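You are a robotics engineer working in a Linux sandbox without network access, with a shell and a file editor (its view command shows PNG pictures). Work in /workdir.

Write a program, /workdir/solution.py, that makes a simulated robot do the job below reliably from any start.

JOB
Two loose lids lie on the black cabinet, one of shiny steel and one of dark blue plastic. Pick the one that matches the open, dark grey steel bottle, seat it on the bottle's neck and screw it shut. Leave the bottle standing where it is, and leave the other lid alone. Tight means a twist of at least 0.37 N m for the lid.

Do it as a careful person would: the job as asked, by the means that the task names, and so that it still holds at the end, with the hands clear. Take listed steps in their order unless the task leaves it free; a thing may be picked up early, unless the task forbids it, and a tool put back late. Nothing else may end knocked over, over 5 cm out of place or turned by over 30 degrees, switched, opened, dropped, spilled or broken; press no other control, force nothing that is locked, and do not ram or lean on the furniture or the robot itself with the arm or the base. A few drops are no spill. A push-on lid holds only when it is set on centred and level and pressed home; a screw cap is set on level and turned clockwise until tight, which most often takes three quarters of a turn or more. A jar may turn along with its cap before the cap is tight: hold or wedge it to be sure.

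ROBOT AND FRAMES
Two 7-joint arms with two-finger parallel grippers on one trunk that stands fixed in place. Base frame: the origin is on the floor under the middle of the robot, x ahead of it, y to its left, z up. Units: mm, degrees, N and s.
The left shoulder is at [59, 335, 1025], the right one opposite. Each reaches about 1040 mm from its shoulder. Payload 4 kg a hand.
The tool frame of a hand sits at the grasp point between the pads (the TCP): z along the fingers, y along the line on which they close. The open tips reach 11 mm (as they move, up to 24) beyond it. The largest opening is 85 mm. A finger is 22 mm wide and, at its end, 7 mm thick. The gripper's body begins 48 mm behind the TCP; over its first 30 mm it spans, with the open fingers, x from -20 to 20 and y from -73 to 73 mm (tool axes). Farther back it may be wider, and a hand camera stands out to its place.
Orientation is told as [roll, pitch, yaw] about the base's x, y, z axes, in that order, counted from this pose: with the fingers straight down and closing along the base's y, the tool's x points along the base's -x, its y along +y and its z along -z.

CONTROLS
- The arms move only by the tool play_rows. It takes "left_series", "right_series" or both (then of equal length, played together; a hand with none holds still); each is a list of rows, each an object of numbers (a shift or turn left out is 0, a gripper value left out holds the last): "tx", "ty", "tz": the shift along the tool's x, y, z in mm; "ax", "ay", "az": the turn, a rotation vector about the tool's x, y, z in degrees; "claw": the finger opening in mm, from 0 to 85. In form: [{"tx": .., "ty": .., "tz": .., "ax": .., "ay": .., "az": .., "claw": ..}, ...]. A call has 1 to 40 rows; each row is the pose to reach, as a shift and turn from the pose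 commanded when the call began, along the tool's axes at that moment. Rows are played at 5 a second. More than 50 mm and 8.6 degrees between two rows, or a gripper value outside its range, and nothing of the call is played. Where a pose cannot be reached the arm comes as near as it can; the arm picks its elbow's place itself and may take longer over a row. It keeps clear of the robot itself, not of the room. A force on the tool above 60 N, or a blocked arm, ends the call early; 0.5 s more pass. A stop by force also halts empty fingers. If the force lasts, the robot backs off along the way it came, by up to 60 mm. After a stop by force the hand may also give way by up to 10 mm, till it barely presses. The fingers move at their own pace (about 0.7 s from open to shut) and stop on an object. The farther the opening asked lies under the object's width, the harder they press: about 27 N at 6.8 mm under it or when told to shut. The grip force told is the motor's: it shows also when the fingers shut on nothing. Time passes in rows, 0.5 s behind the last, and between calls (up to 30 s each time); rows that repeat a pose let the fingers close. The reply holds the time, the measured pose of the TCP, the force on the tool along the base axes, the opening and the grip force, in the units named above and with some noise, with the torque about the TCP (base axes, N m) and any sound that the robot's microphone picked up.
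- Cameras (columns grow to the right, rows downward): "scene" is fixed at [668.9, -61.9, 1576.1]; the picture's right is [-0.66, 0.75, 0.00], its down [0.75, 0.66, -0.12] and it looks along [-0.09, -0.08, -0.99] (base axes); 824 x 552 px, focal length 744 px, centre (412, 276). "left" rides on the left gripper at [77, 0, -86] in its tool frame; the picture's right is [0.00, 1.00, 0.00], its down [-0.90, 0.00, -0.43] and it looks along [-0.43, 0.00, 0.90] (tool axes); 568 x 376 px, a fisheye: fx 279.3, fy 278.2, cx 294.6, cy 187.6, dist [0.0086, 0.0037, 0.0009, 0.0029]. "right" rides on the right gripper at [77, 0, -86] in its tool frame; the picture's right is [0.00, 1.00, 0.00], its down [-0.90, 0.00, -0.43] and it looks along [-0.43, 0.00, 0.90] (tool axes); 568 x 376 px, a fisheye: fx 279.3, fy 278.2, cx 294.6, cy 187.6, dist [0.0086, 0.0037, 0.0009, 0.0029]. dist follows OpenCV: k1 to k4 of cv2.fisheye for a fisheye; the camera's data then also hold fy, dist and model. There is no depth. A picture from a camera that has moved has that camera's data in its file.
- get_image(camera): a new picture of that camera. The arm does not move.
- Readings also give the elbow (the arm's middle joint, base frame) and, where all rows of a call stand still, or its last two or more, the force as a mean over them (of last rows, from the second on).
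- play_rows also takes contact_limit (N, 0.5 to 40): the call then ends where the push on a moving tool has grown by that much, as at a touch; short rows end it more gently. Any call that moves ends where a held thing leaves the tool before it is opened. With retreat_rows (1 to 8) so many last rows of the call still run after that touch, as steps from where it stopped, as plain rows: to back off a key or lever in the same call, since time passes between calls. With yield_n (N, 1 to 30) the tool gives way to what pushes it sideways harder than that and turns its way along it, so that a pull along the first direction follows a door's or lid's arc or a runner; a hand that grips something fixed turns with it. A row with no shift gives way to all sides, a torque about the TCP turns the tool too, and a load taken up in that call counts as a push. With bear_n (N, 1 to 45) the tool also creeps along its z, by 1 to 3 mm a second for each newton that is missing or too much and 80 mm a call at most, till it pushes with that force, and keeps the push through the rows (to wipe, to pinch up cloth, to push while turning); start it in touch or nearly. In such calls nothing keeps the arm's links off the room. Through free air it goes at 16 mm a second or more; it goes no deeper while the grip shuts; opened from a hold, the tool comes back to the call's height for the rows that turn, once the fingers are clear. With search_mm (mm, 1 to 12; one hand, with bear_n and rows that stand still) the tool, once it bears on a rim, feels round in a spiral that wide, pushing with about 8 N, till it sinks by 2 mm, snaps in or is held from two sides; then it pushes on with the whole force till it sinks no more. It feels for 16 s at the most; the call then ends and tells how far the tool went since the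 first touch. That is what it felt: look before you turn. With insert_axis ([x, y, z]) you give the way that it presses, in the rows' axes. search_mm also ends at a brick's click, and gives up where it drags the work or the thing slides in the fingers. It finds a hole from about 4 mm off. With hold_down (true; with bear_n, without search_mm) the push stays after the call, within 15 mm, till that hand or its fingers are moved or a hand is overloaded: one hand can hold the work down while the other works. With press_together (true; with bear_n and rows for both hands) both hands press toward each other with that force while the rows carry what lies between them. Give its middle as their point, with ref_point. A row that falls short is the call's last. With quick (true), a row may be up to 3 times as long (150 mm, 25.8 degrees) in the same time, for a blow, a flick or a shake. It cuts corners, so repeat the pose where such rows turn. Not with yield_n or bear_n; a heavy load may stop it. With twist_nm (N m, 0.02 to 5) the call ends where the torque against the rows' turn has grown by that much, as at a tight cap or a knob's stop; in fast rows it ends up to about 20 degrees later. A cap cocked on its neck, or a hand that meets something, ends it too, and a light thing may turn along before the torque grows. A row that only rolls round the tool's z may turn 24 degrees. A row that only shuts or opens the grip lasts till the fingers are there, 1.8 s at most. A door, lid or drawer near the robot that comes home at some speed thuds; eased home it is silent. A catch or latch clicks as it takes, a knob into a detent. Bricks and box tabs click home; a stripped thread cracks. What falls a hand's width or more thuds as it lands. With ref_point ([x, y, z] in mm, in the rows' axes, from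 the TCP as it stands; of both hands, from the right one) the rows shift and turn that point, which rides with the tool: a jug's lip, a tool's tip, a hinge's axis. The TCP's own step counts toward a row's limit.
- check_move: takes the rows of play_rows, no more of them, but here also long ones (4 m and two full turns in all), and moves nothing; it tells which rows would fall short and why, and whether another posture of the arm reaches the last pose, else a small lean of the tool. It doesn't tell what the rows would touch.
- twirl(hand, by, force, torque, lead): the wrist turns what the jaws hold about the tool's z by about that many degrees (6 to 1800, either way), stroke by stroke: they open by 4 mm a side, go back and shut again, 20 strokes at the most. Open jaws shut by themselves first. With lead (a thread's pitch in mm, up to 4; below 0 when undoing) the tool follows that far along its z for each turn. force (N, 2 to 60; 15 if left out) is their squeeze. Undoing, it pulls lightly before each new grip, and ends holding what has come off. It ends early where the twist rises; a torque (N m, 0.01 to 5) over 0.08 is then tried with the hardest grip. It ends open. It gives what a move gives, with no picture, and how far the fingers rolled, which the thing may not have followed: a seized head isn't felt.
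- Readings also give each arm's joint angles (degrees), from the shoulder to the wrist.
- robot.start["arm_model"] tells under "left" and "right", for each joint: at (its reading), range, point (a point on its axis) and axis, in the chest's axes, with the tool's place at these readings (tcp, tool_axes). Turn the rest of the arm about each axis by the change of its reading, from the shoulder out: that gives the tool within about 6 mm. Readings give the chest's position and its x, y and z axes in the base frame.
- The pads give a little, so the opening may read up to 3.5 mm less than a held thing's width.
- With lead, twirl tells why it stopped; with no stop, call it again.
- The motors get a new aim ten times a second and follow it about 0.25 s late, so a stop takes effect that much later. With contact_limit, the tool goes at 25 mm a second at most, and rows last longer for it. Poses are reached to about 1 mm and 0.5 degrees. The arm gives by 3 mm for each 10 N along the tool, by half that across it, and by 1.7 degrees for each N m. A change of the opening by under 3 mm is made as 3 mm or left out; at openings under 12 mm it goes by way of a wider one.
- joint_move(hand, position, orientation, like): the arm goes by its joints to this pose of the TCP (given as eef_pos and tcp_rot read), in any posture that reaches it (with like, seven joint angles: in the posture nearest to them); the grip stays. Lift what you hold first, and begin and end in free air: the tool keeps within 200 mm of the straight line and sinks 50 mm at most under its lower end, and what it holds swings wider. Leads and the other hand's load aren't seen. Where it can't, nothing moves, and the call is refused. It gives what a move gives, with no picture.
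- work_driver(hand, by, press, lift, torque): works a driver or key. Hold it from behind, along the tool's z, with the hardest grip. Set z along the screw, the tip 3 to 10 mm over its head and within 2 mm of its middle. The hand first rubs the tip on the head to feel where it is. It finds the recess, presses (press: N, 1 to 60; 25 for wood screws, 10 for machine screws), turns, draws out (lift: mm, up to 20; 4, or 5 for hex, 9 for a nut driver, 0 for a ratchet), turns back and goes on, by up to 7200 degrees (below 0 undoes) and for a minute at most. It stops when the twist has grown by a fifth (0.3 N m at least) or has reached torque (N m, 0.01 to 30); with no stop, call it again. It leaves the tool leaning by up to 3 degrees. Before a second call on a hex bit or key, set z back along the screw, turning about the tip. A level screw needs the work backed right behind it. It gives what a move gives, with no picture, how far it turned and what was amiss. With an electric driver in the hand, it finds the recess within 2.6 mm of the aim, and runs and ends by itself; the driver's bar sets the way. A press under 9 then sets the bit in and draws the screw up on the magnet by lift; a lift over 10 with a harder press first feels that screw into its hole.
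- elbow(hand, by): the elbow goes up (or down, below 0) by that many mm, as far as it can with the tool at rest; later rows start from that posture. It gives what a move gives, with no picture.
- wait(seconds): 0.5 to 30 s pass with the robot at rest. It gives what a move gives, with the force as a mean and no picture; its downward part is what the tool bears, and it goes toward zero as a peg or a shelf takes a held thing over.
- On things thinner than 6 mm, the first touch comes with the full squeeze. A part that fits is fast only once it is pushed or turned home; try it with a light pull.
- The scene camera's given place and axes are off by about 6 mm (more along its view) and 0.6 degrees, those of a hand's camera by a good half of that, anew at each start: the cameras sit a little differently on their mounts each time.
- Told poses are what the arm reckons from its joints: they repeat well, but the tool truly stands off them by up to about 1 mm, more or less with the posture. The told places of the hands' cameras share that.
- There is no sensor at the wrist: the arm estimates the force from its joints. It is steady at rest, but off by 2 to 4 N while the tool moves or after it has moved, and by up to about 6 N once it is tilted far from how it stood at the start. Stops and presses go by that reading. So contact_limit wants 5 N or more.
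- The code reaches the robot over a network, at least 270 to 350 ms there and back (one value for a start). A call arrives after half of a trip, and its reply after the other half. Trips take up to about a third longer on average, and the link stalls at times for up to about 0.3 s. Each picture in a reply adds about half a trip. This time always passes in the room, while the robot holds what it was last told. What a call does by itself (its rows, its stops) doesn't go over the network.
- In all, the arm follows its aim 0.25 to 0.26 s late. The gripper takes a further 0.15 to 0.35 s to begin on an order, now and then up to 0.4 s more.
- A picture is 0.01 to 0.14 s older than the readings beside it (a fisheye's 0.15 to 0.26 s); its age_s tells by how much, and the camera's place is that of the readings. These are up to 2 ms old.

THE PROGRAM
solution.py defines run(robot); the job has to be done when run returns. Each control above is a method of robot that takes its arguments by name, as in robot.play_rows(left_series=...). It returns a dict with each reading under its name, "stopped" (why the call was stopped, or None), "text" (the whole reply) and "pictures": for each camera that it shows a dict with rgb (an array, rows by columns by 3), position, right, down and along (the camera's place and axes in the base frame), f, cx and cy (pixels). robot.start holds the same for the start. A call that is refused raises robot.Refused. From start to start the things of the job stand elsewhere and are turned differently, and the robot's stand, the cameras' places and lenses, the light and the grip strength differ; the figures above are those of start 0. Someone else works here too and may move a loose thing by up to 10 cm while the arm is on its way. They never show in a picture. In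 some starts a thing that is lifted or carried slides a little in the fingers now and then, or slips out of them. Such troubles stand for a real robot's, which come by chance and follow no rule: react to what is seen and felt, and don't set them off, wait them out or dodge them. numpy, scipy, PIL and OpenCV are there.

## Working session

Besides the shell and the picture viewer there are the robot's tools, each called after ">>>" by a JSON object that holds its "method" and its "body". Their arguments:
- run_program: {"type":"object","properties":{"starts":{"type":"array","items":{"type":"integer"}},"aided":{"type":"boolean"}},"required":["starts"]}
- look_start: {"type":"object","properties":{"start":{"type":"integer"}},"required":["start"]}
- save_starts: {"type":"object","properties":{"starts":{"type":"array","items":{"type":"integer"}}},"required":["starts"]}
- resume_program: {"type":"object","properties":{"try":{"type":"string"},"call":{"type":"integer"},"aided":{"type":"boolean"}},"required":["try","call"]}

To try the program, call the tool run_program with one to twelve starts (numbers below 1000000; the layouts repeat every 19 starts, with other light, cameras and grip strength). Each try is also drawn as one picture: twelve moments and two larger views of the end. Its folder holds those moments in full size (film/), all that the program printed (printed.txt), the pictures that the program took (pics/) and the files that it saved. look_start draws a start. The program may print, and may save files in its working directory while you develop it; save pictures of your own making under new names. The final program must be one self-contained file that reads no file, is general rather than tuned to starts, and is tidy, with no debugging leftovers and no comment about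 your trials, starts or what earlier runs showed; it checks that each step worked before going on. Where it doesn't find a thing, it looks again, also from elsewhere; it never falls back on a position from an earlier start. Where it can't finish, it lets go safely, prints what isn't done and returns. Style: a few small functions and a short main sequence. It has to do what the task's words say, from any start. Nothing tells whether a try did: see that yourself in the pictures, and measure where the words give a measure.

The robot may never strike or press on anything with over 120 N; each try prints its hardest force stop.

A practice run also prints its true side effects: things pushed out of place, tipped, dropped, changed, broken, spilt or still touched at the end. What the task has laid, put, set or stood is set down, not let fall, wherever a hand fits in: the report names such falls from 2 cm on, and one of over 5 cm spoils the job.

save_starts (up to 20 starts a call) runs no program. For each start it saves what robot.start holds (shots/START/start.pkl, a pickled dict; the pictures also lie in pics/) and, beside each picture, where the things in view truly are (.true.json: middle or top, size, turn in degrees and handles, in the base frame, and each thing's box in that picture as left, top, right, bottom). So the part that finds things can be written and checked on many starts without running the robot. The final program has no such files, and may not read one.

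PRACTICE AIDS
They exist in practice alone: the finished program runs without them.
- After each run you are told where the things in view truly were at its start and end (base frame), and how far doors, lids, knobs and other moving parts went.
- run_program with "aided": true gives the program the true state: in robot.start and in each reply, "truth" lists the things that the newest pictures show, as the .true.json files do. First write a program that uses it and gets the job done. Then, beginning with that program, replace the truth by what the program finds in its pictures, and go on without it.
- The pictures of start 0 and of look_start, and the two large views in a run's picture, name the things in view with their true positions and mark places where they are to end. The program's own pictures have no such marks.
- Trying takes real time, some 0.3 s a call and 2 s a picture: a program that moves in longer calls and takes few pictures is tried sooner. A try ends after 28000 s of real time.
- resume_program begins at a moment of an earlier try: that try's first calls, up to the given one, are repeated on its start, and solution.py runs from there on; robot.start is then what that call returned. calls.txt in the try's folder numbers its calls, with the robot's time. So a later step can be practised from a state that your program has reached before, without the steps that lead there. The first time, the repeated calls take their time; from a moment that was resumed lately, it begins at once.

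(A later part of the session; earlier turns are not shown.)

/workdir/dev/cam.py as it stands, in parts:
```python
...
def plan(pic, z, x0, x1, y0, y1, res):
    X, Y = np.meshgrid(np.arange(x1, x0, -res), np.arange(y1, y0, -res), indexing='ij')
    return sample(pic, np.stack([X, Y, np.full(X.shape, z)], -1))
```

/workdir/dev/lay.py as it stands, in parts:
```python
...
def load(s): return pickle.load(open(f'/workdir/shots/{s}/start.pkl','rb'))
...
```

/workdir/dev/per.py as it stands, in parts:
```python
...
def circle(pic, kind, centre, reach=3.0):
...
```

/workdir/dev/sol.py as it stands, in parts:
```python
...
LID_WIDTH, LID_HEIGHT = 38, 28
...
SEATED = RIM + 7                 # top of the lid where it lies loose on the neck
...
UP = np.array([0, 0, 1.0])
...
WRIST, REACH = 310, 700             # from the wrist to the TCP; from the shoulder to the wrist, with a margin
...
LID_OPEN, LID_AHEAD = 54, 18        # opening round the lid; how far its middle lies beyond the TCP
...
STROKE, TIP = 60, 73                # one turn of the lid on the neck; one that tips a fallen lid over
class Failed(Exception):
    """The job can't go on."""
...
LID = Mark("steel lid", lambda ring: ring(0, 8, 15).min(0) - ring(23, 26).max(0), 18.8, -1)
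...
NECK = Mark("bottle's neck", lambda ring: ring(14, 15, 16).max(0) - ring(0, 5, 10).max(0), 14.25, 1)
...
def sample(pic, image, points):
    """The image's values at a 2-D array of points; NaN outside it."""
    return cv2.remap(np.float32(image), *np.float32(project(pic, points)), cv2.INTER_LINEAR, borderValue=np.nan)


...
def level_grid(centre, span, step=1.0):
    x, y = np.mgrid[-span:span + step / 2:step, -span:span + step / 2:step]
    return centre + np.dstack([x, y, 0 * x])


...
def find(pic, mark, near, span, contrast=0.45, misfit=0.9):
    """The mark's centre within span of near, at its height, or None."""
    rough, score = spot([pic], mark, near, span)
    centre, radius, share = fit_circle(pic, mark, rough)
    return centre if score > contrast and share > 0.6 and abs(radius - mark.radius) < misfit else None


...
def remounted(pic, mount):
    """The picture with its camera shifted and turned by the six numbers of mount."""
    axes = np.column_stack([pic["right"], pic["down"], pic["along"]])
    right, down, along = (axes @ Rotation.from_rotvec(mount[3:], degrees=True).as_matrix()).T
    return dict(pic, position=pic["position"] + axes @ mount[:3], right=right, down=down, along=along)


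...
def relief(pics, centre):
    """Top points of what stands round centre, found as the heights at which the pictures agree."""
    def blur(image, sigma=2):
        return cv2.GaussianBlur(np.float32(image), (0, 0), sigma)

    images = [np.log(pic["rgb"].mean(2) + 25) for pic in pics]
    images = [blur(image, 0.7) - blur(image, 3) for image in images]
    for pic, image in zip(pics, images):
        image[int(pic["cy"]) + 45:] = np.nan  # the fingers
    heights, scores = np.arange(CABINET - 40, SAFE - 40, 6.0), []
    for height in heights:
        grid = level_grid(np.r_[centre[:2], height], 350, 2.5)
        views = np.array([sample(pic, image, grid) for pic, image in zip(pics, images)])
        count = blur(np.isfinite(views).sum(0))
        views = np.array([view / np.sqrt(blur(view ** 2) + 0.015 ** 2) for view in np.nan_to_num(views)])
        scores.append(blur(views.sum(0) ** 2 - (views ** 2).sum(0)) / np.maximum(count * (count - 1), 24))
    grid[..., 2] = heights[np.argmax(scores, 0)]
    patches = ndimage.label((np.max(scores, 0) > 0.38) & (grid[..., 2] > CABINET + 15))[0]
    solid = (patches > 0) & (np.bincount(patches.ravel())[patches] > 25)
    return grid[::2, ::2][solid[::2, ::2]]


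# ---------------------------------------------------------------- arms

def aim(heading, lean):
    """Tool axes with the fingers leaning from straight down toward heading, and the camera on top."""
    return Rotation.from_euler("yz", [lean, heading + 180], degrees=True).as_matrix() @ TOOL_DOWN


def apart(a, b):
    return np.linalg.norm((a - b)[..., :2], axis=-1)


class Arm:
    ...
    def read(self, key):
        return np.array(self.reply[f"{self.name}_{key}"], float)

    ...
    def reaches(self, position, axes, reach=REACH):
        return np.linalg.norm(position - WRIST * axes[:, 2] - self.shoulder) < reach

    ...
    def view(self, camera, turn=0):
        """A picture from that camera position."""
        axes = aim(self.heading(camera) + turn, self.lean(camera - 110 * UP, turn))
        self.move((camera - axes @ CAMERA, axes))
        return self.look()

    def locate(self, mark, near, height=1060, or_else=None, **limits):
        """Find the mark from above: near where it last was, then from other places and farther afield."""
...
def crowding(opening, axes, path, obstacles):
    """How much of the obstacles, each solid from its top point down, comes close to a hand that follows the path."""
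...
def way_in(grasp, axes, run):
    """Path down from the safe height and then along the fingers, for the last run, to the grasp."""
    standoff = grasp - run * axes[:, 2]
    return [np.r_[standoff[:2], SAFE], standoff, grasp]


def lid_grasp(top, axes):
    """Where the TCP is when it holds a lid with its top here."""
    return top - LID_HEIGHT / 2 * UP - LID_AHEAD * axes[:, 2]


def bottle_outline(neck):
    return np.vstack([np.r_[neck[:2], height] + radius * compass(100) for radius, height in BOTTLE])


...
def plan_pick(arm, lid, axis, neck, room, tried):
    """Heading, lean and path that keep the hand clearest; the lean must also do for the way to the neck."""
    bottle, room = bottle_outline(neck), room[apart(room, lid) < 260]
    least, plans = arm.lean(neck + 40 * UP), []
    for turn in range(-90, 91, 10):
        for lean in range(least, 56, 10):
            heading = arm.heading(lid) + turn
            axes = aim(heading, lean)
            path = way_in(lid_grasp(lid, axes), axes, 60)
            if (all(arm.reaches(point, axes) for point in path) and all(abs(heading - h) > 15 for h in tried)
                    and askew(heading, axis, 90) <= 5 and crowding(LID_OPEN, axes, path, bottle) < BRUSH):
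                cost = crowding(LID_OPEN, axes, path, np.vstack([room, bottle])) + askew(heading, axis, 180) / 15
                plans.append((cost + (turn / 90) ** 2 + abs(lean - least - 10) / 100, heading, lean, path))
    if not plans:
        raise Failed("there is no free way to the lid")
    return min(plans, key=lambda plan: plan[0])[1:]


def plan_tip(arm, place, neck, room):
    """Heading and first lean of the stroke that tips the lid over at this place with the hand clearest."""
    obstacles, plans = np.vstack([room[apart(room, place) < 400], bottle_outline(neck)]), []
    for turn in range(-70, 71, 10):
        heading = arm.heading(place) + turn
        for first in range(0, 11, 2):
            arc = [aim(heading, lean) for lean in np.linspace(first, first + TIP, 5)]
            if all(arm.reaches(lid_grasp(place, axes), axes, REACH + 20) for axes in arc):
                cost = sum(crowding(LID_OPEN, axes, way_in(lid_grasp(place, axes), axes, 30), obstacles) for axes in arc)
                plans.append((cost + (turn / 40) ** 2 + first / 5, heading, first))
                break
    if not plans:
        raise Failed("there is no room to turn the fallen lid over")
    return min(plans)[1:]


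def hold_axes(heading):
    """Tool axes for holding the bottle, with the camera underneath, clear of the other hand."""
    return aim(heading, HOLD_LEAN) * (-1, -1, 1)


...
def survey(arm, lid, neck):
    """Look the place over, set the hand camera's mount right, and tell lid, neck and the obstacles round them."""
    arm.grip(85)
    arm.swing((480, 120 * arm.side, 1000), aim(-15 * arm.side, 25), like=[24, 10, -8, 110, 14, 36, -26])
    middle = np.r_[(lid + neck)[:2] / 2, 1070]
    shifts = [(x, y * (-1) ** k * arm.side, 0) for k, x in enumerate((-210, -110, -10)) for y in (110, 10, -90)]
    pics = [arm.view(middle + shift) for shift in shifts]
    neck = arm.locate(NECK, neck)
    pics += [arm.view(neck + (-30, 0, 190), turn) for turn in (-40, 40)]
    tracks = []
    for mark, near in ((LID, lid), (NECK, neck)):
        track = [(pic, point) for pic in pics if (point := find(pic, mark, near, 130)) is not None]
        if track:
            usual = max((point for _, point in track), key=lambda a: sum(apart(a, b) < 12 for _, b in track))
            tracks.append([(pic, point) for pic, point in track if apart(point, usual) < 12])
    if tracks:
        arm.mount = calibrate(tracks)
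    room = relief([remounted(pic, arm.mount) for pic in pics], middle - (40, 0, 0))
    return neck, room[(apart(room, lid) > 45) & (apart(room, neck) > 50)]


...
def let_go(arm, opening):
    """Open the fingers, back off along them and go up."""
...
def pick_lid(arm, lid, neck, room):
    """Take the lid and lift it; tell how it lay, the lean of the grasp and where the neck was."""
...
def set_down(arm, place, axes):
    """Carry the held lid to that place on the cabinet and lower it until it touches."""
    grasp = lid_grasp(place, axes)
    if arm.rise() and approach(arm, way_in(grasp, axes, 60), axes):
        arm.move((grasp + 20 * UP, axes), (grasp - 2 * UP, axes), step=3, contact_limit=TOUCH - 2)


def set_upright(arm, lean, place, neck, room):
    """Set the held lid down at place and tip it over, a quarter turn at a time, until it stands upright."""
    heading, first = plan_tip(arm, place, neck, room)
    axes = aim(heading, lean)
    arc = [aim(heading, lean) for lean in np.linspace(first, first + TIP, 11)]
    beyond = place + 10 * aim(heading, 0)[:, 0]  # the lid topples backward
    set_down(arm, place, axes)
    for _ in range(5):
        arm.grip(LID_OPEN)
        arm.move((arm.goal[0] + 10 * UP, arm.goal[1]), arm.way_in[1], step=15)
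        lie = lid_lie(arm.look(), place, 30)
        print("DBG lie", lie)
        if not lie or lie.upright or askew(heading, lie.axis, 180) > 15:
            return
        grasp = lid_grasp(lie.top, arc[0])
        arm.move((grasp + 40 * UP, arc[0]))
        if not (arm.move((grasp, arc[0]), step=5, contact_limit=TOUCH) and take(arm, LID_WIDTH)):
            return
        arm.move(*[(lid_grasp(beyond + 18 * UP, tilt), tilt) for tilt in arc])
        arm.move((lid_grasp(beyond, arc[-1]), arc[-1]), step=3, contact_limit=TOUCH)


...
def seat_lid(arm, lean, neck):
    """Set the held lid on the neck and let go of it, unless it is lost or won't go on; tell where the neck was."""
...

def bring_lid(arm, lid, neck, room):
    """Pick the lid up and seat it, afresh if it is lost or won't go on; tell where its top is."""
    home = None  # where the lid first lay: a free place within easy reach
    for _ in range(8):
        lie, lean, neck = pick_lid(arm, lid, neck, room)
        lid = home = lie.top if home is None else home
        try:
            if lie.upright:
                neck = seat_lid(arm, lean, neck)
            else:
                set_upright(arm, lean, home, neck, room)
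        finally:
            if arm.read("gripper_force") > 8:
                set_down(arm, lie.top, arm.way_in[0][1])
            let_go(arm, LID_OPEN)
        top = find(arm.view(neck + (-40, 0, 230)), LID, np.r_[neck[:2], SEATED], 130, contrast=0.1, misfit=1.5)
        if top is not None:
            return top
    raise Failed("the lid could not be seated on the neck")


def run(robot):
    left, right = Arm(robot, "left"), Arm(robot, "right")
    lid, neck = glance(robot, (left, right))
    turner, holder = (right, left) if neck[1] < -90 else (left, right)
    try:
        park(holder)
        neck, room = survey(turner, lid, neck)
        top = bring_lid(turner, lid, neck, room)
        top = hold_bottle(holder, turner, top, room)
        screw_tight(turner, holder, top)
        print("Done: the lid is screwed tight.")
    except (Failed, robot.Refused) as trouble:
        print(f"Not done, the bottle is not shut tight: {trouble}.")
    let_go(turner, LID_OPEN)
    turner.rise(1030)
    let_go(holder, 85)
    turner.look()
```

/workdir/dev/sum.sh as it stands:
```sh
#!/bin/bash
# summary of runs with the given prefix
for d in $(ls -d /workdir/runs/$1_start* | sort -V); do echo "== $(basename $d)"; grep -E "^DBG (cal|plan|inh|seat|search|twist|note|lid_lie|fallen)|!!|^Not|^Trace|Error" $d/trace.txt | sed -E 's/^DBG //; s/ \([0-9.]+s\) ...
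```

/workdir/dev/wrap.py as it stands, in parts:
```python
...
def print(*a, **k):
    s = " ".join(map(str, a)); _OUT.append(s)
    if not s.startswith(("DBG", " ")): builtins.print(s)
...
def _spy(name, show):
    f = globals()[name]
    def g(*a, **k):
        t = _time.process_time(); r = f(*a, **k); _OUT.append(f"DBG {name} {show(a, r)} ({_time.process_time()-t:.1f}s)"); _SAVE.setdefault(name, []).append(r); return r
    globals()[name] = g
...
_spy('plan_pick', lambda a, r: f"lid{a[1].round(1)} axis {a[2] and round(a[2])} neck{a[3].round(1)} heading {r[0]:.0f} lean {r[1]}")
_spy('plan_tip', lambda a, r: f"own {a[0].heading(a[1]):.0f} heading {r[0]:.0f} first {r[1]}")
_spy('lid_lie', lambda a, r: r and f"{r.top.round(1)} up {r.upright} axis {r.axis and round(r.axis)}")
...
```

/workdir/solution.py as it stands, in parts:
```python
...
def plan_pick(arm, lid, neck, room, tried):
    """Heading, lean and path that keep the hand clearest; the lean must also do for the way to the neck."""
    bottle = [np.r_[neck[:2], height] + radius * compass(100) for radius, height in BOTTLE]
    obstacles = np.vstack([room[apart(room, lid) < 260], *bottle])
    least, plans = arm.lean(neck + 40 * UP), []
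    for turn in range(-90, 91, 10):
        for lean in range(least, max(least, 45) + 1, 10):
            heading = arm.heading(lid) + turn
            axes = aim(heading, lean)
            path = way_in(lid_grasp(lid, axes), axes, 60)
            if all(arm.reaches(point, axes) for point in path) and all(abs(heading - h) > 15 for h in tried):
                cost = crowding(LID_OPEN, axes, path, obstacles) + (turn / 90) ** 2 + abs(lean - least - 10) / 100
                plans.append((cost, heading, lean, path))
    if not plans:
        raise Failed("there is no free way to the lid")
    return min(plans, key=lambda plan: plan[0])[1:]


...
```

```bash
cd /workdir && python - <<'E'
import re
s=open('dev/sol.py').read()
s=s.replace('''    return grid[::2, ::2][solid[::2, ::2]]
''','''    return grid[::2, ::2][solid[::2, ::2]]


def bare_spots(pics, lid):
    """Free places for the lid: its own, and those where the cabinet looks as plain as round it, far from any edge."""
    grid = level_grid(lid - LID_HEIGHT * UP, 200, 2.5)
    colours = np.log(np.sort([sample(pic, pic["rgb"], grid) for pic in pics], 0)[len(pics) // 2] + 15)
    odd = colours - np.median(np.nan_to_num(colours[apart(grid, lid) < 60]), 0)
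    plain = (abs(odd).max(2) < 0.5) & (np.ptp(odd, axis=2) < 0.18) | (apart(grid, lid) < 32)
    free = 2.5 * ndimage.distance_transform_edt(np.pad(plain, 1))[1:-1, 1:-1] > 50
    return np.vstack([lid, grid[::10, ::10][free[::10, ::10]] + LID_HEIGHT * UP])
''')
s=s.replace("for lean in range(least, 56, 10):","for lean in range(least, max(least, 45) + 1, 10):")
a=s.index("def plan_tip("); b=s.index("def hold_axes(")
s=s[:a]+'''def plan_tip(arm, spots, neck, room):
    """Place, heading and first lean of the stroke that tips the lid over with the hand clearest."""
    plans = []
    for place in spots:
        obstacles = np.vstack([room[apart(room, place) < 400], bottle_outline(neck)])[::3]
        for turn in range(-60, 61, 20):
            heading = arm.heading(place) + turn
            for first in range(0, 11, 2):
                arc = [aim(heading, lean) for lean in np.linspace(first, first + TIP, 5)]
                if all(arm.reaches(lid_grasp(place, axes), axes, REACH + 20) for axes in arc):
                    cost = sum(crowding(LID_OPEN, axes, way_in(lid_grasp(place, axes), axes, 30), obstacles) for axes in arc)
                    plans.append((cost + (turn / 60) ** 2 + first / 10 + apart(place, spots.mean(0)) / 200, place, heading, first))
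                    break
    if not plans:
        raise Failed("there is no room to turn the fallen lid over")
    return min(plans, key=lambda plan: plan[0])[1:]


'''+s[b:]
open('dev/sol.py','w').write(s)
E
cat > dev/t16.py <<'E'
import sys,pickle,glob,time; sys.path.insert(0,'/workdir/dev')
from sol import *
np.set_printoptions(linewidth=200,suppress=True,precision=1)
class R: start=None
rows=[]
for f in sorted(glob.glob('/workdir/runs/'+sys.argv[1]+'/log.pkl')):
    L,S=pickle.load(open(f,'rb')); 
    pics=[remounted(l[3],S['calibrate'][0]) for l in L if l[0]=='survey/view/look']
    l=[x for x in L if x[0].startswith('bring_lid/pick_lid/look')][0]; R.start=l[2]; arm=Arm(R,l[1])
    lid=np.r_[[t for t in l[4] if t['name']=='lid'][0]['centre'][:2],608.]; neck=np.r_[[t for t in l[4] if t['name']!='lid'][0]['centre'][:2],823.]
    room=S['relief'][0]; room=room[(apart(room,lid)>45)&(apart(room,neck)>50)]
    spots=bare_spots(pics,lid); t=time.time()
    h,lean,path=plan_pick(arm,lid,None,neck,room,[]); place,th,first=plan_tip(arm,spots,neck,room)
    arc=[aim(th,x) for x in np.linspace(first,first+73,5)]
    tb=max(crowding(54,a,way_in(lid_grasp(place,a),a,30),bottle_outline(neck)) for a in arc)
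    tr=max(crowding(54,a,way_in(lid_grasp(place,a),a,30),room) for a in arc)
    print(f.split('/')[-2],arm.name,len(spots),f"own {arm.heading(lid):.0f} pick {h:.0f}/{lean} bottle {crowding(54,aim(h,lean),path,bottle_outline(neck)):.1f} | tip {place-lid} {th:.0f}/{first} bottle {tb:.1f} room {tr:.1f} {time.time()-t:.1f}s")
    grid=level_grid(lid-28*UP,250,1.5)
    im=np.uint8(np.clip(np.nan_to_num(np.sort([sample(p,p['rgb'],grid) for p in pics],0)[len(pics)//2])*1.6,0,255))[...,::-1].copy()
    px=lambda p:(int((p[1]-lid[1]+250)/1.5),int((p[0]-lid[0]+250)/1.5))
    for p in room: cv2.circle(im,px(p),0,(0,0,255),-1)
    for p in spots: cv2.circle(im,px(p),2,(0,255,0),-1)
    cv2.circle(im,px(neck),24,(255,255,0),1); cv2.circle(im,px(place),12,(0,255,255),2); cv2.line(im,px(place),px(place+200*aim(th,0)[:,0]*-1),(0,255,255),1)
    rows.append(im)
while len(rows)%5: rows.append(rows[0]*0)
cv2.imwrite('/workdir/dev/z.png',np.vstack([np.hstack(rows[i:i+5]) for i in range(0,len(rows),5)]))
E
python dev/t16.py '01[37]_*'; python -c "
import sys; sys.path.insert(0,'/workdir/dev')
from sol import *
print(aim(0,0).round(2), aim(0,30).round(2))"
```

```text
013_start1 right 43 own 31 pick 31/30 bottle 0.0 | tip [ 50. -50.   0.] 25/0 bottle 0.0 room 0.0 4.5s
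013_start11 left 39 own -30 pick -30/30 bottle 0.0 | tip [0. 0. 0.] -30/0 bottle 0.0 room 0.0 2.3s
013_start4 left 31 own -26 pick 4/38 bottle 0.0 | tip [  0. -50.   0.] -30/0 bottle 0.0 room 0.1 4.5s
013_start9 left 12 own -25 pick -15/40 bottle 1.2 | tip [25. 25.  0.] -2/0 bottle 1.1 room 9.2 2.0s
017_start0 left 13 own -31 pick -21/30 bottle 0.0 | tip [-50.   0.   0.] -33/0 bottle 0.7 room 0.0 2.8s
017_start2 left 48 own -34 pick -34/30 bottle 0.0 | tip [25.  0.  0.] -33/0 bottle 0.1 room 0.0 4.4s
017_start3 left 32 own -30 pick -20/31 bottle 0.0 | tip [  0. -50.   0.] -33/0 bottle 0.0 room 0.0 3.0s
017_start5 right 46 own 31 pick 41/30 bottle 0.0 | tip [ 25. -75.   0.] 25/0 bottle 0.0 room 0.0 2.8s
017_start6 left 39 own -29 pick -29/31 bottle 0.0 | tip [50. 25.  0.] -25/0 bottle 0.2 room 0.0 3.5s
017_start7 left 21 own -27 pick 13/30 bottle 0.1 | tip [-75. -25.   0.] -33/0 bottle 0.1 room 0.0 2.1s
[[ 1. -0.  0.]
 [-0. -1.  0.]
 [ 0.  0. -1.]] [[ 0.87 -0.    0.5 ]
 [-0.   -1.   -0.  ]
 [ 0.5   0.   -0.87]]
```

View /workdir/dev/z.png

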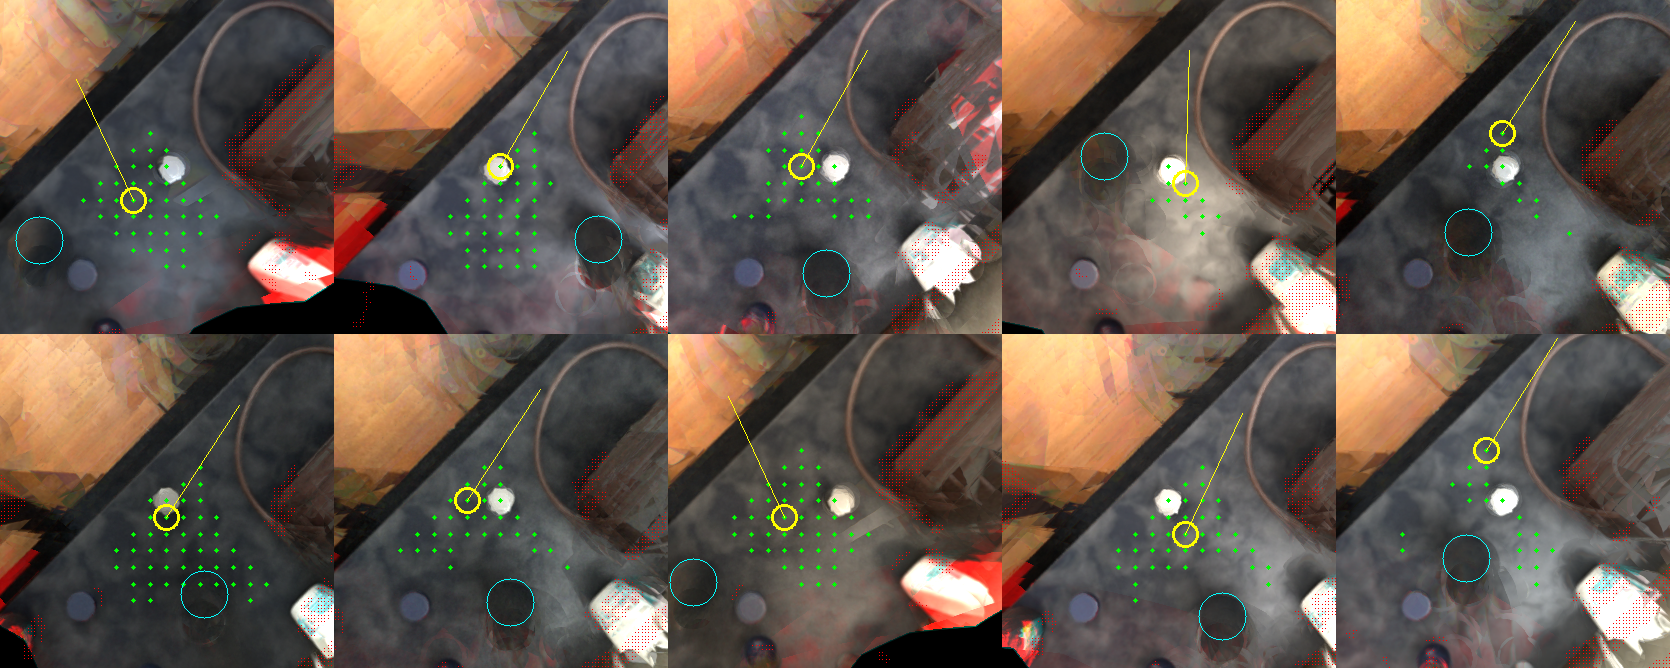

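```bash
cd /workdir && python - <<'E'
s=open('dev/sol.py').read()
s=s.replace('''    """Look the place over, set the hand camera's mount right, and tell lid, neck and the obstacles round them."""''','''    """Look the place over and set the hand camera's mount right; tell lid, neck, obstacles and free places."""''')
s=s.replace('''    neck = arm.locate(NECK, neck)
    pics += [arm.view(neck + (-30''','''    lid, neck = arm.locate(LID, lid), arm.locate(NECK, neck)
    pics += [arm.view(neck + (-30''')
s=s.replace('''    room = relief([remounted(pic, arm.mount) for pic in pics], middle - (40, 0, 0))
    return neck, room[(apart(room, lid) > 45) & (apart(room, neck) > 50)]
''','''    pics = [remounted(pic, arm.mount) for pic in pics]
    room = relief(pics, middle - (40, 0, 0))
    return lid, neck, room[(apart(room, lid) > 45) & (apart(room, neck) > 50)], bare_spots(pics, lid)
''')
s=s.replace('''def set_upright(arm, lean, place, neck, room):
    """Set the held lid down at place and tip it over, a quarter turn at a time, until it stands upright."""
    heading, first = plan_tip(arm, place, neck, room)
    axes = aim(heading, lean)
''','''def set_upright(arm, lean, place, heading, first):
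    """Set the held lid down at place and tip it over, a quarter turn at a time, until it stands upright."""
    axes = aim(heading, lean)
''')
a=s.index("def bring_lid("); b=s.index("def run(")
s=s[:a]+'''def bring_lid(arm, lid, neck, room, spots):
    """Pick the lid up and seat it, afresh if it is lost or won't go on; tell where its top is."""
    for _ in range(8):
        lie, lean, neck = pick_lid(arm, lid, neck, room)
        lid = lie.top
        try:
            if lie.upright:
                neck = seat_lid(arm, lean, neck)
            else:
                lid, heading, first = plan_tip(arm, spots, neck, room)
                set_upright(arm, lean, lid, heading, first)
        finally:
            if arm.read("gripper_force") > 8:
                set_down(arm, lid, arm.way_in[0][1])
            let_go(arm, LID_OPEN)
        top = find(arm.view(neck + (-40, 0, 230)), LID, np.r_[neck[:2], SEATED], 130, contrast=0.1, misfit=1.5)
        if top is not None:
            return top
    raise Failed("the lid could not be seated on the neck")


'''+s[b:]
s=s.replace('''        neck, room = survey(turner, lid, neck)
        top = bring_lid(turner, lid, neck, room)
''','''        lid, neck, room, spots = survey(turner, lid, neck)
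        top = bring_lid(turner, lid, neck, room, spots)
''')
open('dev/sol.py','w').write(s)
w=open('dev/wrap.py').read()
w=w.replace('''_spy('plan_tip', lambda a, r: f"own {a[0].heading(a[1]):.0f} heading {r[0]:.0f} first {r[1]}")''','''_spy('plan_tip', lambda a, r: f"{len(a[1])} spots, {r[0].round()} heading {r[1]:.0f} first {r[2]}")''')
open('dev/wrap.py','w').write(w)
E
cat dev/sol.py dev/wrap.py > solution.py && python -c "import solution"
```

```text
(no output)
```

>>> {"method": "run_program", "body": {"starts": [1,6], "aided": true}}

```text
start 1: the program crashed; ended at 226 s after 112 calls; force stops 0; side effects: none; picture: runs/022_start1/film.png
truly, at the start (base frame, mm): steel bottle middle [760.0, -177.0, 701.0], turned -141.0 degrees; filament printer power switch middle [520.0, -449.0, 741.0], turned to -0.0 degrees (shut 0.0, open 36.0); filament printer home button middle [498.0, -483.0, 737.0], slid to -0.0 (shut 0.0, open 2.0); print head middle [716.0, -573.0, 990.0], slid to 0.0 (shut 0.0, open 240.0); printer second feed tube middle [636.0, -615.0, 1096.0]; filament printer load button middle [476.0, -505.0, 737.0], slid to -0.0 (shut 0.0, open 2.0); filament printer unload button middle [454.0, -527.0, 737.0], slid to -0.0 (shut 0.0, open 2.0); leather camera bag flap middle [598.0, 223.0, 784.0], turned to 41.8 degrees (shut 0.0, open 120.0); filament printer file button middle [432.0, -549.0, 737.0], slid to -0.0 (shut 0.0, open 2.0); build plate middle [548.0, -618.0, 784.0], turned -135.0 degrees; heated bed middle [555.0, -625.0, 777.0], slid to 0.0 (shut 0.0, open 170.0); filament printer print button middle [410.0, -571.0, 737.0], slid to -0.0 (shut 0.0, open 2.0); filament printer stop button middle [388.0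, -593.0, 737.0], slid to -0.0 (shut 0.0, open 2.0); printer gantry middle [627.0, -735.0, 993.0], slid to 0.1 (shut 0.0, open 139.0); spray bottle trigger middle [869.0, -296.0, 800.0], turned to -0.0 degrees (shut 0.0, open 20.0); filament printer middle [594.0, -685.0, 1007.0], turned -135.0 degrees
truly, at the end (base frame, mm): steel bottle middle [762.0, -175.0, 701.0], turned -147.0 degrees; lid middle [762.0, -175.0, 812.0], turned 25.0 degrees; spray bottle middle [842.0, -283.0, 712.0], turned 155.0 degrees; lid middle [805.0, -114.0, 586.0], turned -45.0 degrees; lid middle [792.0, 170.0, 741.0], turned -45.0 degrees; filament spool middle [989.0, -338.0, 790.0], turned -172.0 degrees; grease tub middle [898.0, -77.0, 605.0], turned -45.0 degrees; leather camera bag flap middle [598.0, 223.0, 784.0], turned to 41.8 degrees (shut 0.0, open 120.0); print head middle [716.0, -573.0, 990.0], slid to 0.0 (shut 0.0, open 240.0); small glass jar middle [921.0, 56.0, 634.0], turned -45.0 degrees; filament printer power switch middle [520.0, -449.0, 741.0], turned to -0.0 degrees (shut 0.0, open 36.0); rubbing alcohol bottle middle [792.0, 170.0, 663.0], turned -45.0 degrees; small glass jar middle [965.0, 11.0, 634.0], turned -45.0 degrees; wall hook middle [966.0, -148.0, 587.0], turned -45.0 degrees; small glass jar middle [1008.0, -31.0, 634.0], turned -45.0 degrees; lint roller middle [1047.0, -99.0, 683.0], turned -45.0 degrees
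truly, parts that move: filament printer power switch turns from 0 (shut) to 36 (open) degrees: -0 at the start, -0 to -0 on the way, -0 at the end; filament printer home button slides from 0 (shut) to 2 (open) mm: -0 at the start, -0 to -0 on the way, -0 at the end; print head slides from 0 (shut) to 240 (open) mm: 0 at the start, 0 to 0 on the way, 0 at the end; filament printer load button slides from 0 (shut) to 2 (open) mm: -0 at the start, -0 to -0 on the way, -0 at the end; filament printer unload button slides from 0 (shut) to 2 (open) mm: -0 at the start, -0 to -0 on the way, -0 at the end; leather camera bag flap turns from 0 (shut) to 120 (open) degrees: 41.8 at the start, 41.8 to 41.8 on the way, 41.8 at the end; filament printer file button slides from 0 (shut) to 2 (open) mm: -0 at the start, -0 to -0 on the way, -0 at the end; heated bed slides from 0 (shut) to 170 (open) mm: 0 at the start, 0 to 0 on the way, 0 at the end
Done: the lid is screwed tight.
Traceback (most recent call last):
  File "solution.py", line 672, in run
    open('trace.txt', 'w').write('\n'.join(_OUT) + '\n'); pickle.dump((_LOG, _SAVE), open('log.pkl', 'wb'))
                                                          ~~~~~~~~~~~^^^^^^^^^^^^^^^^^^^^^^^^^^^^^^^^^^^^^^
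_pickle.PicklingError: Can't pickle <class '<run_path>.Lie'>: import of module '<run_path>' failed

start 6: the program crashed; ended at 156 s after 83 calls; force stops 0; side effects: flask/cap on the floor; picture: runs/022_start6/film.png
truly, at the start (base frame, mm): steel bottle middle [814.0, 89.0, 701.0], turned 95.0 degrees; leather camera bag flap middle [598.0, 294.0, 784.0], turned to 41.8 degrees (shut 0.0, open 120.0); leather camera bag middle [598.0, 294.0, 655.0], turned -43.0 degrees; filament printer power switch middle [520.0, -378.0, 741.0], turned to -0.0 degrees (shut 0.0, open 36.0); camera bag strap middle [525.0, 224.0, 604.0]; lid middle [792.0, 241.0, 741.0], turned -45.0 degrees; earbud middle [538.0, 649.0, 779.0], turned -73.0 degrees
truly, at the end (base frame, mm): steel bottle middle [814.0, 89.0, 702.0], turned 95.0 degrees; printer second feed tube middle [635.0, -545.0, 1096.0]; filament printer power switch middle [520.0, -378.0, 741.0], turned to -0.0 degrees (shut 0.0, open 36.0); filament printer load button middle [476.0, -435.0, 737.0], slid to -0.0 (shut 0.0, open 2.0); filament printer home button middle [498.0, -413.0, 737.0], slid to -0.0 (shut 0.0, open 2.0); filament printer unload button middle [454.0, -457.0, 737.0], slid to -0.0 (shut 0.0, open 2.0); filament printer file button middle [432.0, -478.0, 737.0], slid to -0.0 (shut 0.0, open 2.0); filament printer print button middle [410.0, -500.0, 737.0], slid to -0.0 (shut 0.0, open 2.0); print head middle [716.0, -502.0, 990.0], slid to 0.0 (shut 0.0, open 240.0); filament printer stop button middle [388.0, -522.0, 737.0], slid to -0.0 (shut 0.0, open 2.0); build plate middle [548.0, -547.0, 784.0], turned -135.0 degrees; heated bed middle [555.0, -555.0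, 777.0], slid to 0.0 (shut 0.0, open 170.0); leather camera bag flap middle [598.0, 294.0, 784.0], turned to 41.8 degrees (shut 0.0, open 120.0); printer gantry middle [627.0, -665.0, 993.0], slid to 0.1 (shut 0.0, open 139.0)
truly, parts that move: leather camera bag flap turns from 0 (shut) to 120 (open) degrees: 41.8 at the start, 41.8 to 41.8 on the way, 41.8 at the end; filament printer power switch turns from 0 (shut) to 36 (open) degrees: -0 at the start, -0 to -0 on the way, -0 at the end; filament printer load button slides from 0 (shut) to 2 (open) mm: -0 at the start, -0 to -0 on the way, -0 at the end; filament printer home button slides from 0 (shut) to 2 (open) mm: -0 at the start, -0 to -0 on the way, -0 at the end; filament printer unload button slides from 0 (shut) to 2 (open) mm: -0 at the start, -0 to -0 on the way, -0 at the end; filament printer file button slides from 0 (shut) to 2 (open) mm: -0 at the start, -0 to -0 on the way, -0 at the end; filament printer print button slides from 0 (shut) to 2 (open) mm: -0 at the start, -0 to -0 on the way, -0 at the end; print head slides from 0 (shut) to 240 (open) mm: 0 at the start, 0 to 0 on the way, 0 at the end
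Not done, the bottle is not shut tight: the steel lid is not to be seen.
Traceback (most recent call last):
  File "solution.py", line 672, in run
    open('trace.txt', 'w').write('\n'.join(_OUT) + '\n'); pickle.dump((_LOG, _SAVE), open('log.pkl', 'wb'))
                                                          ~~~~~~~~~~~^^^^^^^^^^^^^^^^^^^^^^^^^^^^^^^^^^^^^^
_pickle.PicklingError: Can't pickle <class '<run_path>.Lie'>: import of module '<run_path>' failed
```

```bash
cd /workdir && sed -i "s/_SAVE.setdefault(name, \[\]).append(r)/_SAVE.setdefault(name, []).append(tuple(r) if isinstance(r, tuple) else r)/" dev/wrap.py && bash dev/sum.sh 022 200; grep -vE "survey|glance" runs/022_start6/trace.txt | cut -c1-210 | head -50
```

```text
== 022_start1
calibrate [10, 8] [-0.05 -1.23 -2.52 -0.05 -0.56 0.01]
plan_pick lid[649.7 14.5 608. ] axis None neck[ 760.6 -177.1 823. ] heading 31 lean 30
lid_lie [649.8 13.5 608. ] up True axis None
 42 78s bring_lid/pick_lid/move r p[642.3, 8.9, 639.9] !! ['stopped in row 3 (right hand): the held thing left the tool; the commanded pose is now the measured one']
plan_pick lid[645.9 4. 608. ] axis None neck[ 760.6 -177. 823. ] heading 30 lean 30
lid_lie [646. 2.9 608. ] up True axis None
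inhand [ 0.5 -1.1 0.6] 18.69 0.68
seat [ 0.5 -0.1 0.5]
plan_hold top[ 761.7 -175.6 830. ] heading -41
twists [ 0.05 -0.03 0.04 -0.05 0.51 0.4 ] lean 20
== 022_start6
calibrate [11, 8] [ 2.79 0.7 -7.61 -0.22 0.31 -0.18]
plan_pick lid[642.4 12.1 608. ] axis None neck[814.7 91.6 823. ] heading -29 lean 30
lid_lie [642.4 11.5 608. ] up True axis None
inhand [-1.8 1.7 -1.5] 18.37 0.86
 48 90s bring_lid/seat_lid/lower_lid/move l p[807.7, 91.9, 853.5] !! ["stopped in row 8 (left hand): the force on the tool changed by as much as was asked; the commanded pose now lies on the row's lin
seat [-0. -0.4 20.4]
inhand [-2.7 1.8 -0.4] 18.53 0.86
 54 100s bring_lid/seat_lid/lower_lid/move l p[807.5, 92.4, 854.6] !! ["stopped in row 5 (left hand): the force on the tool changed by as much as was asked; the commanded pose now lies on the row's li
seat [-0.2 0.2 22.6]
inhand [-3.3 1.8 -0.4] 18.53 0.89
 60 109s bring_lid/seat_lid/lower_lid/move l p[810.2, 92.0, 855.0] !! ["stopped in row 6 (left hand): the force on the tool changed by as much as was asked; the commanded pose now lies on the row's li
seat [ 1.1 -0. 23. ]
 61 126s bring_lid/seat_lid/lower_lid l p[810.7, 91.7, 854.8] !! ['the left tool went since the first touch: [0.2, 0.0, -0.2]']
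search [ 1.6 -0.3 22.8]
 64 130s bring_lid/set_down/approach/move l p[608.3, 30.0, 931.3] !! ['heard: thud', 'stopped in row 6 (left hand): the held thing left the tool; the commanded pose is now the measured one']
 65 132s bring_lid/let_go/grip l p[608.4, 30.4, 931.0] !! ['heard: thud, thud, thud']
fallen [767. 227. 608.] 0.18
Not done, the bottle is not shut tight: the steel lid is not to be seen.
    2 5s park/swing r p[400.3, -340.2, 1059.9] r[0.1, -0.1, 0.0] F[0.6, 0.5, 0.7] g85.2/0.1 q[-52, 10, -58, 98, 9, 77, 172]
DBG calibrate [11, 8] [ 2.79  0.7  -7.61 -0.22  0.31 -0.18] (0.2s)
DBG relief 2183 (2.8s)
   31 48s bring_lid/pick_lid/locate/rise/move l p[749.2, 81.2, 930.2] r[0.2, 21.9, -158.4] F[-0.2, -0.2, 0.9] g85.2/0.1 q[31, 54, 14, 46, 5, 65, -48]
   32 50s bring_lid/pick_lid/locate/view/move l p[724.8, 109.3, 952.8] r[0.1, 20.1, 161.2] F[-1.5, -1.5, -0.1] g85.2/0.1 q[16, 44, -5, 62, 4, 54, -2]
   33 bring_lid/pick_lid/locate/view/look pic14 ste[814, 89, 701]y95t0
   34 54s bring_lid/pick_lid/locate/view/move l p[559.8, 37.3, 952.8] r[0.0, 20.1, 149.4] F[-1.8, -0.3, 1.2] g85.2/0.0 q[25, 28, -8, 91, 6, 41, -4]
   35 bring_lid/pick_lid/locate/view/look pic15 ste[814, 89, 701]y95t0 lid[641, 9, 594]y-45t0
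DBG plan_pick lid[642.4  12.1 608. ] axis None neck[814.7  91.6 823. ] heading -29 lean 30 (0.3s)
   36 56s bring_lid/pick_lid/grip l p[559.7, 37.4, 952.9] r[0.0, 20.2, 149.3] F[-1.9, -0.3, 1.3] g54.2/0.1 q[25, 28, -8, 91, 6, 41, -4]
   37 57s bring_lid/pick_lid/approach/move l p[608.8, 31.0, 929.4] r[0.1, 29.9, 151.1] F[-1.0, -0.5, 0.1] g54.2/0.1 q[24, 32, -6, 95, 8, 24, -6]
   38 69s bring_lid/pick_lid/approach/move l p[608.3, 31.0, 661.5] r[0.0, 30.0, 151.0] F[-0.7, -3.1, 0.8] g54.2/0.1 q[29, 61, 2, 100, 7, -11, -8]
   39 bring_lid/pick_lid/look pic16 ste[814, 89, 701]y95t0 lid[641, 9, 594]y-45t0
DBG lid_lie [642.4  11.5 608. ] up True axis None (0.1s)
   40 73s bring_lid/pick_lid/move l p[635.3, 16.0, 610.4] r[0.0, 30.0, 151.0] F[-1.0, -1.3, 0.1] g54.2/0.0 q[29, 69, 1, 91, 7, -10, -8]
   41 75s bring_lid/pick_lid/take/grip l p[634.9, 16.2, 610.2] r[0.0, 30.0, 151.0] F[-1.0, -1.3, 0.1] g37.5/19.7 q[29, 69, 1, 91, 7, -10, -8]
   42 77s bring_lid/pick_lid/move l p[634.7, 16.1, 640.3] r[0.0, 30.0, 151.1] F[0.1, -0.5, -1.7] g37.5/19.7 q[29, 65, 1, 93, 7, -8, -8]
   43 80s bring_lid/seat_lid/rise/move l p[634.4, 15.8, 893.4] r[0.0, 30.0, 151.1] F[-0.4, -0.4, 0.6] g37.5/20.3 q[26, 38, -4, 91, 7, 21, -5]
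   44 82s bring_lid/seat_lid/move l p[740.1, 115.3, 894.7] r[0.0, 29.9, 161.9] F[-0.4, -0.4, -1.9] g36.9/17.3 q[15, 44, -4, 78, 5, 28, -3]
   45 bring_lid/seat_lid/look pic17 ste[814, 89, 701]y95t0 lid[746, 112, 878]y-43t1
DBG inhand [-1.8  1.7 -1.5] 18.37 0.86
   46 86s bring_lid/seat_lid/lower_lid/move l p[808.2, 92.2, 867.4] r[-0.1, 29.9, 161.9] F[-2.3, -2.1, 0.9] g36.9/17.8 q[16, 55, -4, 60, 4, 36, -2]
   47 87s bring_lid/seat_lid/lower_lid/move l p[807.3, 92.5, 859.2] r[0.0, 29.9, 161.9] F[-1.4, -1.6, 1.1] g36.9/18.1 q[16, 56, -4, 60, 4, 34, -2]
   48 90s bring_lid/seat_lid/lower_lid/move l p[807.7, 91.9, 853.5] r[0.2, 30.2, 162.0] F[-0.4, -1.5, 1.5] g36.9/17.4 q[16, 56, -4, 61, 4, 33, -2] !! ["stopped in row 8 (left hand): the force on the tool change
DBG seat [-0.  -0.4 20.4]
   49 92s bring_lid/seat_lid/rise/move l p[807.2, 93.1, 893.5] r[0.1, 30.2, 162.0] F[-2.4, -2.2, 1.6] g36.9/17.5 q[16, 53, -4, 59, 4, 38, -2]
   50 93s bring_lid/seat_lid/move l p[738.7, 116.9, 893.7] r[0.1, 30.3, 162.0] F[-0.4, -0.1, -0.4] g36.9/17.4 q[15, 44, -4, 79, 4, 28, -2]
   51 bring_lid/seat_lid/look pic18 ste[814, 89, 701]y95t0 lid[743, 114, 878]y-44t7
DBG inhand [-2.7  1.8 -0.4] 18.53 0.86
   52 96s bring_lid/seat_lid/lower_lid/move l p[807.8, 93.0, 865.6] r[0.1, 30.2, 162.0] F[-2.0, -1.0, 0.2] g36.9/17.8 q[16, 55, -4, 60, 4, 35, -2]
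   53 98s bring_lid/seat_lid/lower_lid/move l p[807.5, 92.7, 857.2] r[0.1, 30.1, 162.0] F[-1.1, -1.8, 0.6] g36.9/17.5 q[16, 56, -4, 61, 4, 34, -2]
   54 100s bring_lid/seat_lid/lower_lid/move l p[807.5, 92.4, 854.6] r[0.1, 30.1, 162.0] F[-0.8, -0.5, 2.5] g36.9/17.4 q[16, 56, -4, 61, 4, 34, -2] !! ["stopped in row 5 (left hand): the force on the tool chang
DBG seat [-0.2  0.2 22.6]
   55 101s bring_lid/seat_lid/rise/move l p[806.7, 92.9, 893.0] r[0.2, 30.0, 162.0] F[-0.7, -0.4, -0.3] g36.9/17.9 q[16, 53, -4, 58, 4, 38, -2]
   56 102s bring_lid/seat_lid/move l p[739.2, 116.7, 894.2] r[0.1, 30.2, 162.0] F[-0.6, -1.8, 0.5] g36.9/17.6 q[15, 44, -4, 78, 4, 28, -2]
   57 bring_lid/seat_lid/look pic19 ste[814, 89, 701]y95t0 lid[742, 114, 879]y-44t9
DBG inhand [-3.3  1.8 -0.4] 18.53 0.89
   58 105s bring_lid/seat_lid/lower_lid/move l p[808.5, 91.9, 865.1] r[0.1, 30.2, 162.0] F[-1.9, -3.3, -0.3] g36.9/17.8 q[16, 55, -4, 60, 4, 35, -2]
   59 107s bring_lid/seat_lid/lower_lid/move l p[809.1, 91.8, 857.1] r[0.1, 30.1, 162.0] F[-0.5, -3.5, -1.3] g36.9/17.7 q[16, 56, -4, 60, 4, 34, -2]
   60 109s bring_lid/seat_lid/lower_lid/move l p[810.2, 92.0, 855.0] r[0.1, 30.2, 162.0] F[0.0, -2.3, 1.5] g36.9/17.6 q[16, 56, -4, 60, 4, 34, -2] !! ["stopped in row 6 (left hand): the force on the tool change
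DBG seat [ 1.1 -0.  23. ]
   61 126s bring_lid/seat_lid/lower_lid l p[810.7, 91.7, 854.8] r[-0.1, 30.8, 162.5] F[2.6, -2.7, 8.1] g36.9/18.0 q[16, 56, -3, 61, 4, 33, -3] !! ['the left tool went since the first touch: [0.2, 0.0, -0.2]']
DBG search [ 1.6 -0.3 22.8]
   62 127s bring_lid/seat_lid/rise/move l p[807.8, 93.4, 884.1] r[0.2, 29.5, 162.1] F[1.3, -2.9, -1.5] g36.9/17.5 q[16, 54, -4, 58, 4, 38, -2]
   63 128s bring_lid/set_down/rise/move l p[808.3, 93.5, 930.9] r[0.1, 29.9, 162.0] F[-0.1, -1.1, -0.5] g36.9/17.7 q[16, 52, -4, 55, 4, 44, -1]
   64 130s bring_lid/set_down/approach/move l p[608.3, 30.0, 931.3] r[0.0, 30.2, 151.0] F[0.4, -1.6, 0.2] g34.7/0.1 q[25, 31, -5, 95, 6, 24, -5] !! ['heard: thud', 'stopped in row 6 (left hand): the held thing 
   65 132s bring_lid/let_go/grip l p[608.4, 30.4, 931.0] r[0.1, 30.1, 151.0] F[0.5, -1.5, 0.7] g53.9/0.0 q[25, 31, -5, 95, 6, 24, -5] !! ['heard: thud, thud, thud']
   66 133s bring_lid/view/move l p[733.2, 105.7, 945.3] r[-0.1, 20.1, 161.1] F[-1.5, -1.1, -0.1] g53.9/0.2 q[16, 46, -4, 60, 3, 54, -1]
   67 bring_lid/view/look pic20 ste[814, 89, 702]y95t0
   68 135s bring_lid/pick_lid/locate/view/move l p[723.9, 105.8, 952.4] r[-0.1, 20.2, 161.1] F[0.4, -1.7, -1.3] g53.9/0.0 q[17, 44, -4, 62, 4, 54, -2]
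```

```bash
cd /workdir && cat dev/exp_tol2.py; ls runs/022_start6/pics | sed -n 30,45p; sed -n 40,50p runs/022_start6/calls.txt | cut -c1-150; grep -n "seat_lid/look" runs/017_start{0,2,3,5,7}/trace.txt runs/013_start*/trace.txt| cut -c1-200; grep -E "DBG (inhand|seat|calib)" runs/017_start{0,2,3,5,7}/trace.txt runs/013_start*/trace.txt
```

```text
def _run(robot):
    arm = Arm(robot, "left"); arm.mount = np.array(MOUNT)
    pic = arm.look()
    neck, offset = find(pic, NECK, np.array(NEAR, float), 30), lid_in_hand(arm, pic)
    axes = arm.goal[1]; fwd = axes[:, 2] * (1, 1, 0); fwd /= np.linalg.norm(fwd); lat = np.cross(UP, fwd)
    seat = np.r_[neck[:2], SEATED] - offset
    print("neck", neck.round(1), "seat", seat.round(1))
    arm.move((seat + 40 * UP, axes))
    out = []
    for a, b in [(1.6, 0), (0, -1.8), (-2.2, 1), (1.5, 1.5), (0, 3)]:
        want = seat + a * fwd + b * lat
        arm.move((want + 32 * UP, axes), step=15)
        arm.move((want + 12 * UP, axes), step=2, contact_limit=6)
        e = arm.pose()[0] - seat; t = arm.reply['time']
        if arm.reply['stopped']:
            arm.play([{}] * 5, bear_n=8, search_mm=4, insert_axis=(-axes[2]).tolist())
        f = arm.pose()[0] - seat
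        print(f"({a},{b}) pre({e@fwd:.1f},{e@lat:.1f},{e[2]:.1f}) end({f@fwd:.1f},{f@lat:.1f},{f[2]:.1f}) {arm.reply['time']-t:.0f}s", arm.read('wrist_force'), arm.reply['stopped'])
        arm.goal = arm.pose()
        arm.move((arm.goal[0] * (1, 1, 0) + (seat[2] + 40) * UP, axes), step=10)
        arm.look()
031_left.png
034_left.json
034_left.png
036_left.json
036_left.png
040_left.json
040_left.png
043_left.json
043_left.png
048_left.json
048_left.png
056_left.json
056_left.png
063_left.json
063_left.png
071_left.json
40 73.3 s play_rows
41 75.4 s play_rows
42 76.8 s play_rows
43 79.7 s play_rows
44 82.5 s play_rows
45 82.8 s get_image
46 85.5 s play_rows
47 87.2 s play_rows
48 89.7 s play_rows
49 91.6 s play_rows
50 93.0 s play_rows
runs/017_start0/trace.txt:45:   42 bring_lid/seat_lid/look pic16 ste[731, -56, 701]y-174t0 lid[671, -20, 879]y-54t0
runs/017_start2/trace.txt:45:   42 bring_lid/seat_lid/look pic16 ste[772, 5, 701]y-109t0 lid[710, 35, 879]y-35t0
runs/017_start3/trace.txt:45:   42 bring_lid/seat_lid/look pic16 ste[791, 17, 701]y-150t0 lid[727, 45, 879]y-49t0
runs/017_start5/trace.txt:45:   42 bring_lid/seat_lid/look pic16 ste[796, -175, 701]y128t0 lid[728, -190, 879]y-74t0
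runs/017_start7/trace.txt:45:   42 bring_lid/seat_lid/look pic16 ste[746, -30, 701]y119t0 lid[684, 2, 878]y-85t0
runs/017_start7/trace.txt:53:   48 bring_lid/seat_lid/look pic17 ste[746, -30, 701]y119t0 lid[683, 2, 879]y-85t0
runs/017_start7/trace.txt:61:   54 bring_lid/seat_lid/look pic18 ste[746, -30, 701]y119t0 lid[683, 2, 879]y-85t0
runs/013_start1/trace.txt:46:   43 bring_lid/seat_lid/look pic16 ste[760, -177, 701]y-141t0
runs/013_start11/trace.txt:45:   42 bring_lid/seat_lid/look pic16 ste[777, 130, 701]y166t0 lid[709, 148, 879]y-41t0
runs/013_start4/trace.txt:45:   42 bring_lid/seat_lid/look pic16 ste[832, 24, 701]y-75t0 lid[766, 50, 879]y-71t0
runs/013_start9/trace.txt:45:   42 bring_lid/seat_lid/look pic16 ste[668, -49, 701]y157t0 lid[609, -12, 879]y-63t0
runs/017_start0/trace.txt:DBG calibrate [11, 8] [-2.19  0.92  4.61 -0.13  0.18 -0.16] (0.1s)
runs/017_start0/trace.txt:DBG inhand [0.3 1.1 0.1] 18.61 0.79
runs/017_start0/trace.txt:DBG seat [ 0.1 -0.1 -0. ]
runs/017_start2/trace.txt:DBG calibrate [11, 8] [ 0.89 -0.73 -6.84  0.39  0.59  0.04] (0.2s)
runs/017_start2/trace.txt:DBG inhand [0.2 1.2 0.1] 18.61 0.78
runs/017_start2/trace.txt:DBG seat [-0.2 -0.2  0.2]
runs/017_start3/trace.txt:DBG calibrate [11, 8] [-2.05 -4.39 -2.1  -0.12  0.23 -0.16] (0.2s)
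runs/017_start3/trace.txt:DBG inhand [-0.3  0.3  0.1] 18.61 0.81
runs/017_start3/trace.txt:DBG seat [ 0.6  0.3 -0.2]
runs/017_start5/trace.txt:DBG calibrate [10, 8] [ 0.61 -0.95 -4.44 -0.03 -0.04 -0.06] (0.1s)
runs/017_start5/trace.txt:DBG inhand [ 0.5 -1.1  0.3] 18.64 0.79
runs/017_start5/trace.txt:DBG seat [-0.1 -0.2  0.4]
runs/017_start7/trace.txt:DBG calibrate [11, 8] [-1.64 -0.77  4.98 -0.02 -0.16  0.03] (0.2s)
runs/017_start7/trace.txt:DBG inhand [-0.8 -0.5 -0.9] 18.45 0.82
runs/017_start7/trace.txt:DBG seat [ 1.4 -0.6 20.4]
runs/017_start7/trace.txt:DBG inhand [ 0.3 -1.  -0.9] 18.45 0.82
runs/017_start7/trace.txt:DBG seat [ 0.4  0.6 19.6]
runs/017_start7/trace.txt:DBG inhand [-0.  -0.5 -0.9] 18.45 0.85
runs/017_start7/trace.txt:DBG seat [-0.4 -0.2 -1. ]
runs/013_start1/trace.txt:DBG calibrate [10, 8] [-0.23 -1.24 -2.11  0.01 -0.51  0.01] (0.1s)
runs/013_start1/trace.txt:DBG inhand [  5.3   0.3 -13.5] 16.67 0.15
runs/013_start11/trace.txt:DBG calibrate [11, 8] [-0.66 -0.67 -0.05  0.12  0.16 -0.11] (0.1s)
runs/013_start11/trace.txt:DBG inhand [-0.7 -0.2 -0.4] 18.53 0.71
runs/013_start11/trace.txt:DBG seat [ 0.1 -0.1 -0.7]
runs/013_start4/trace.txt:DBG calibrate [11, 7] [-2.99  0.12  2.17 -0.17  0.23  0.05] (0.1s)
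runs/013_start4/trace.txt:DBG inhand [-1.2 -0.  -0.4] 18.53 0.9
runs/013_start4/trace.txt:DBG seat [-0.3  0.8 -0.9]
runs/013_start9/trace.txt:DBG calibrate [11, 9] [ 3.2  -3.6  -2.91 -0.08  0.02  0.01] (0.1s)
runs/013_start9/trace.txt:DBG inhand [-0.1 -0.8 -0.4] 18.53 0.9
runs/013_start9/trace.txt:DBG seat [ 0.4  0.2 -1. ]
```

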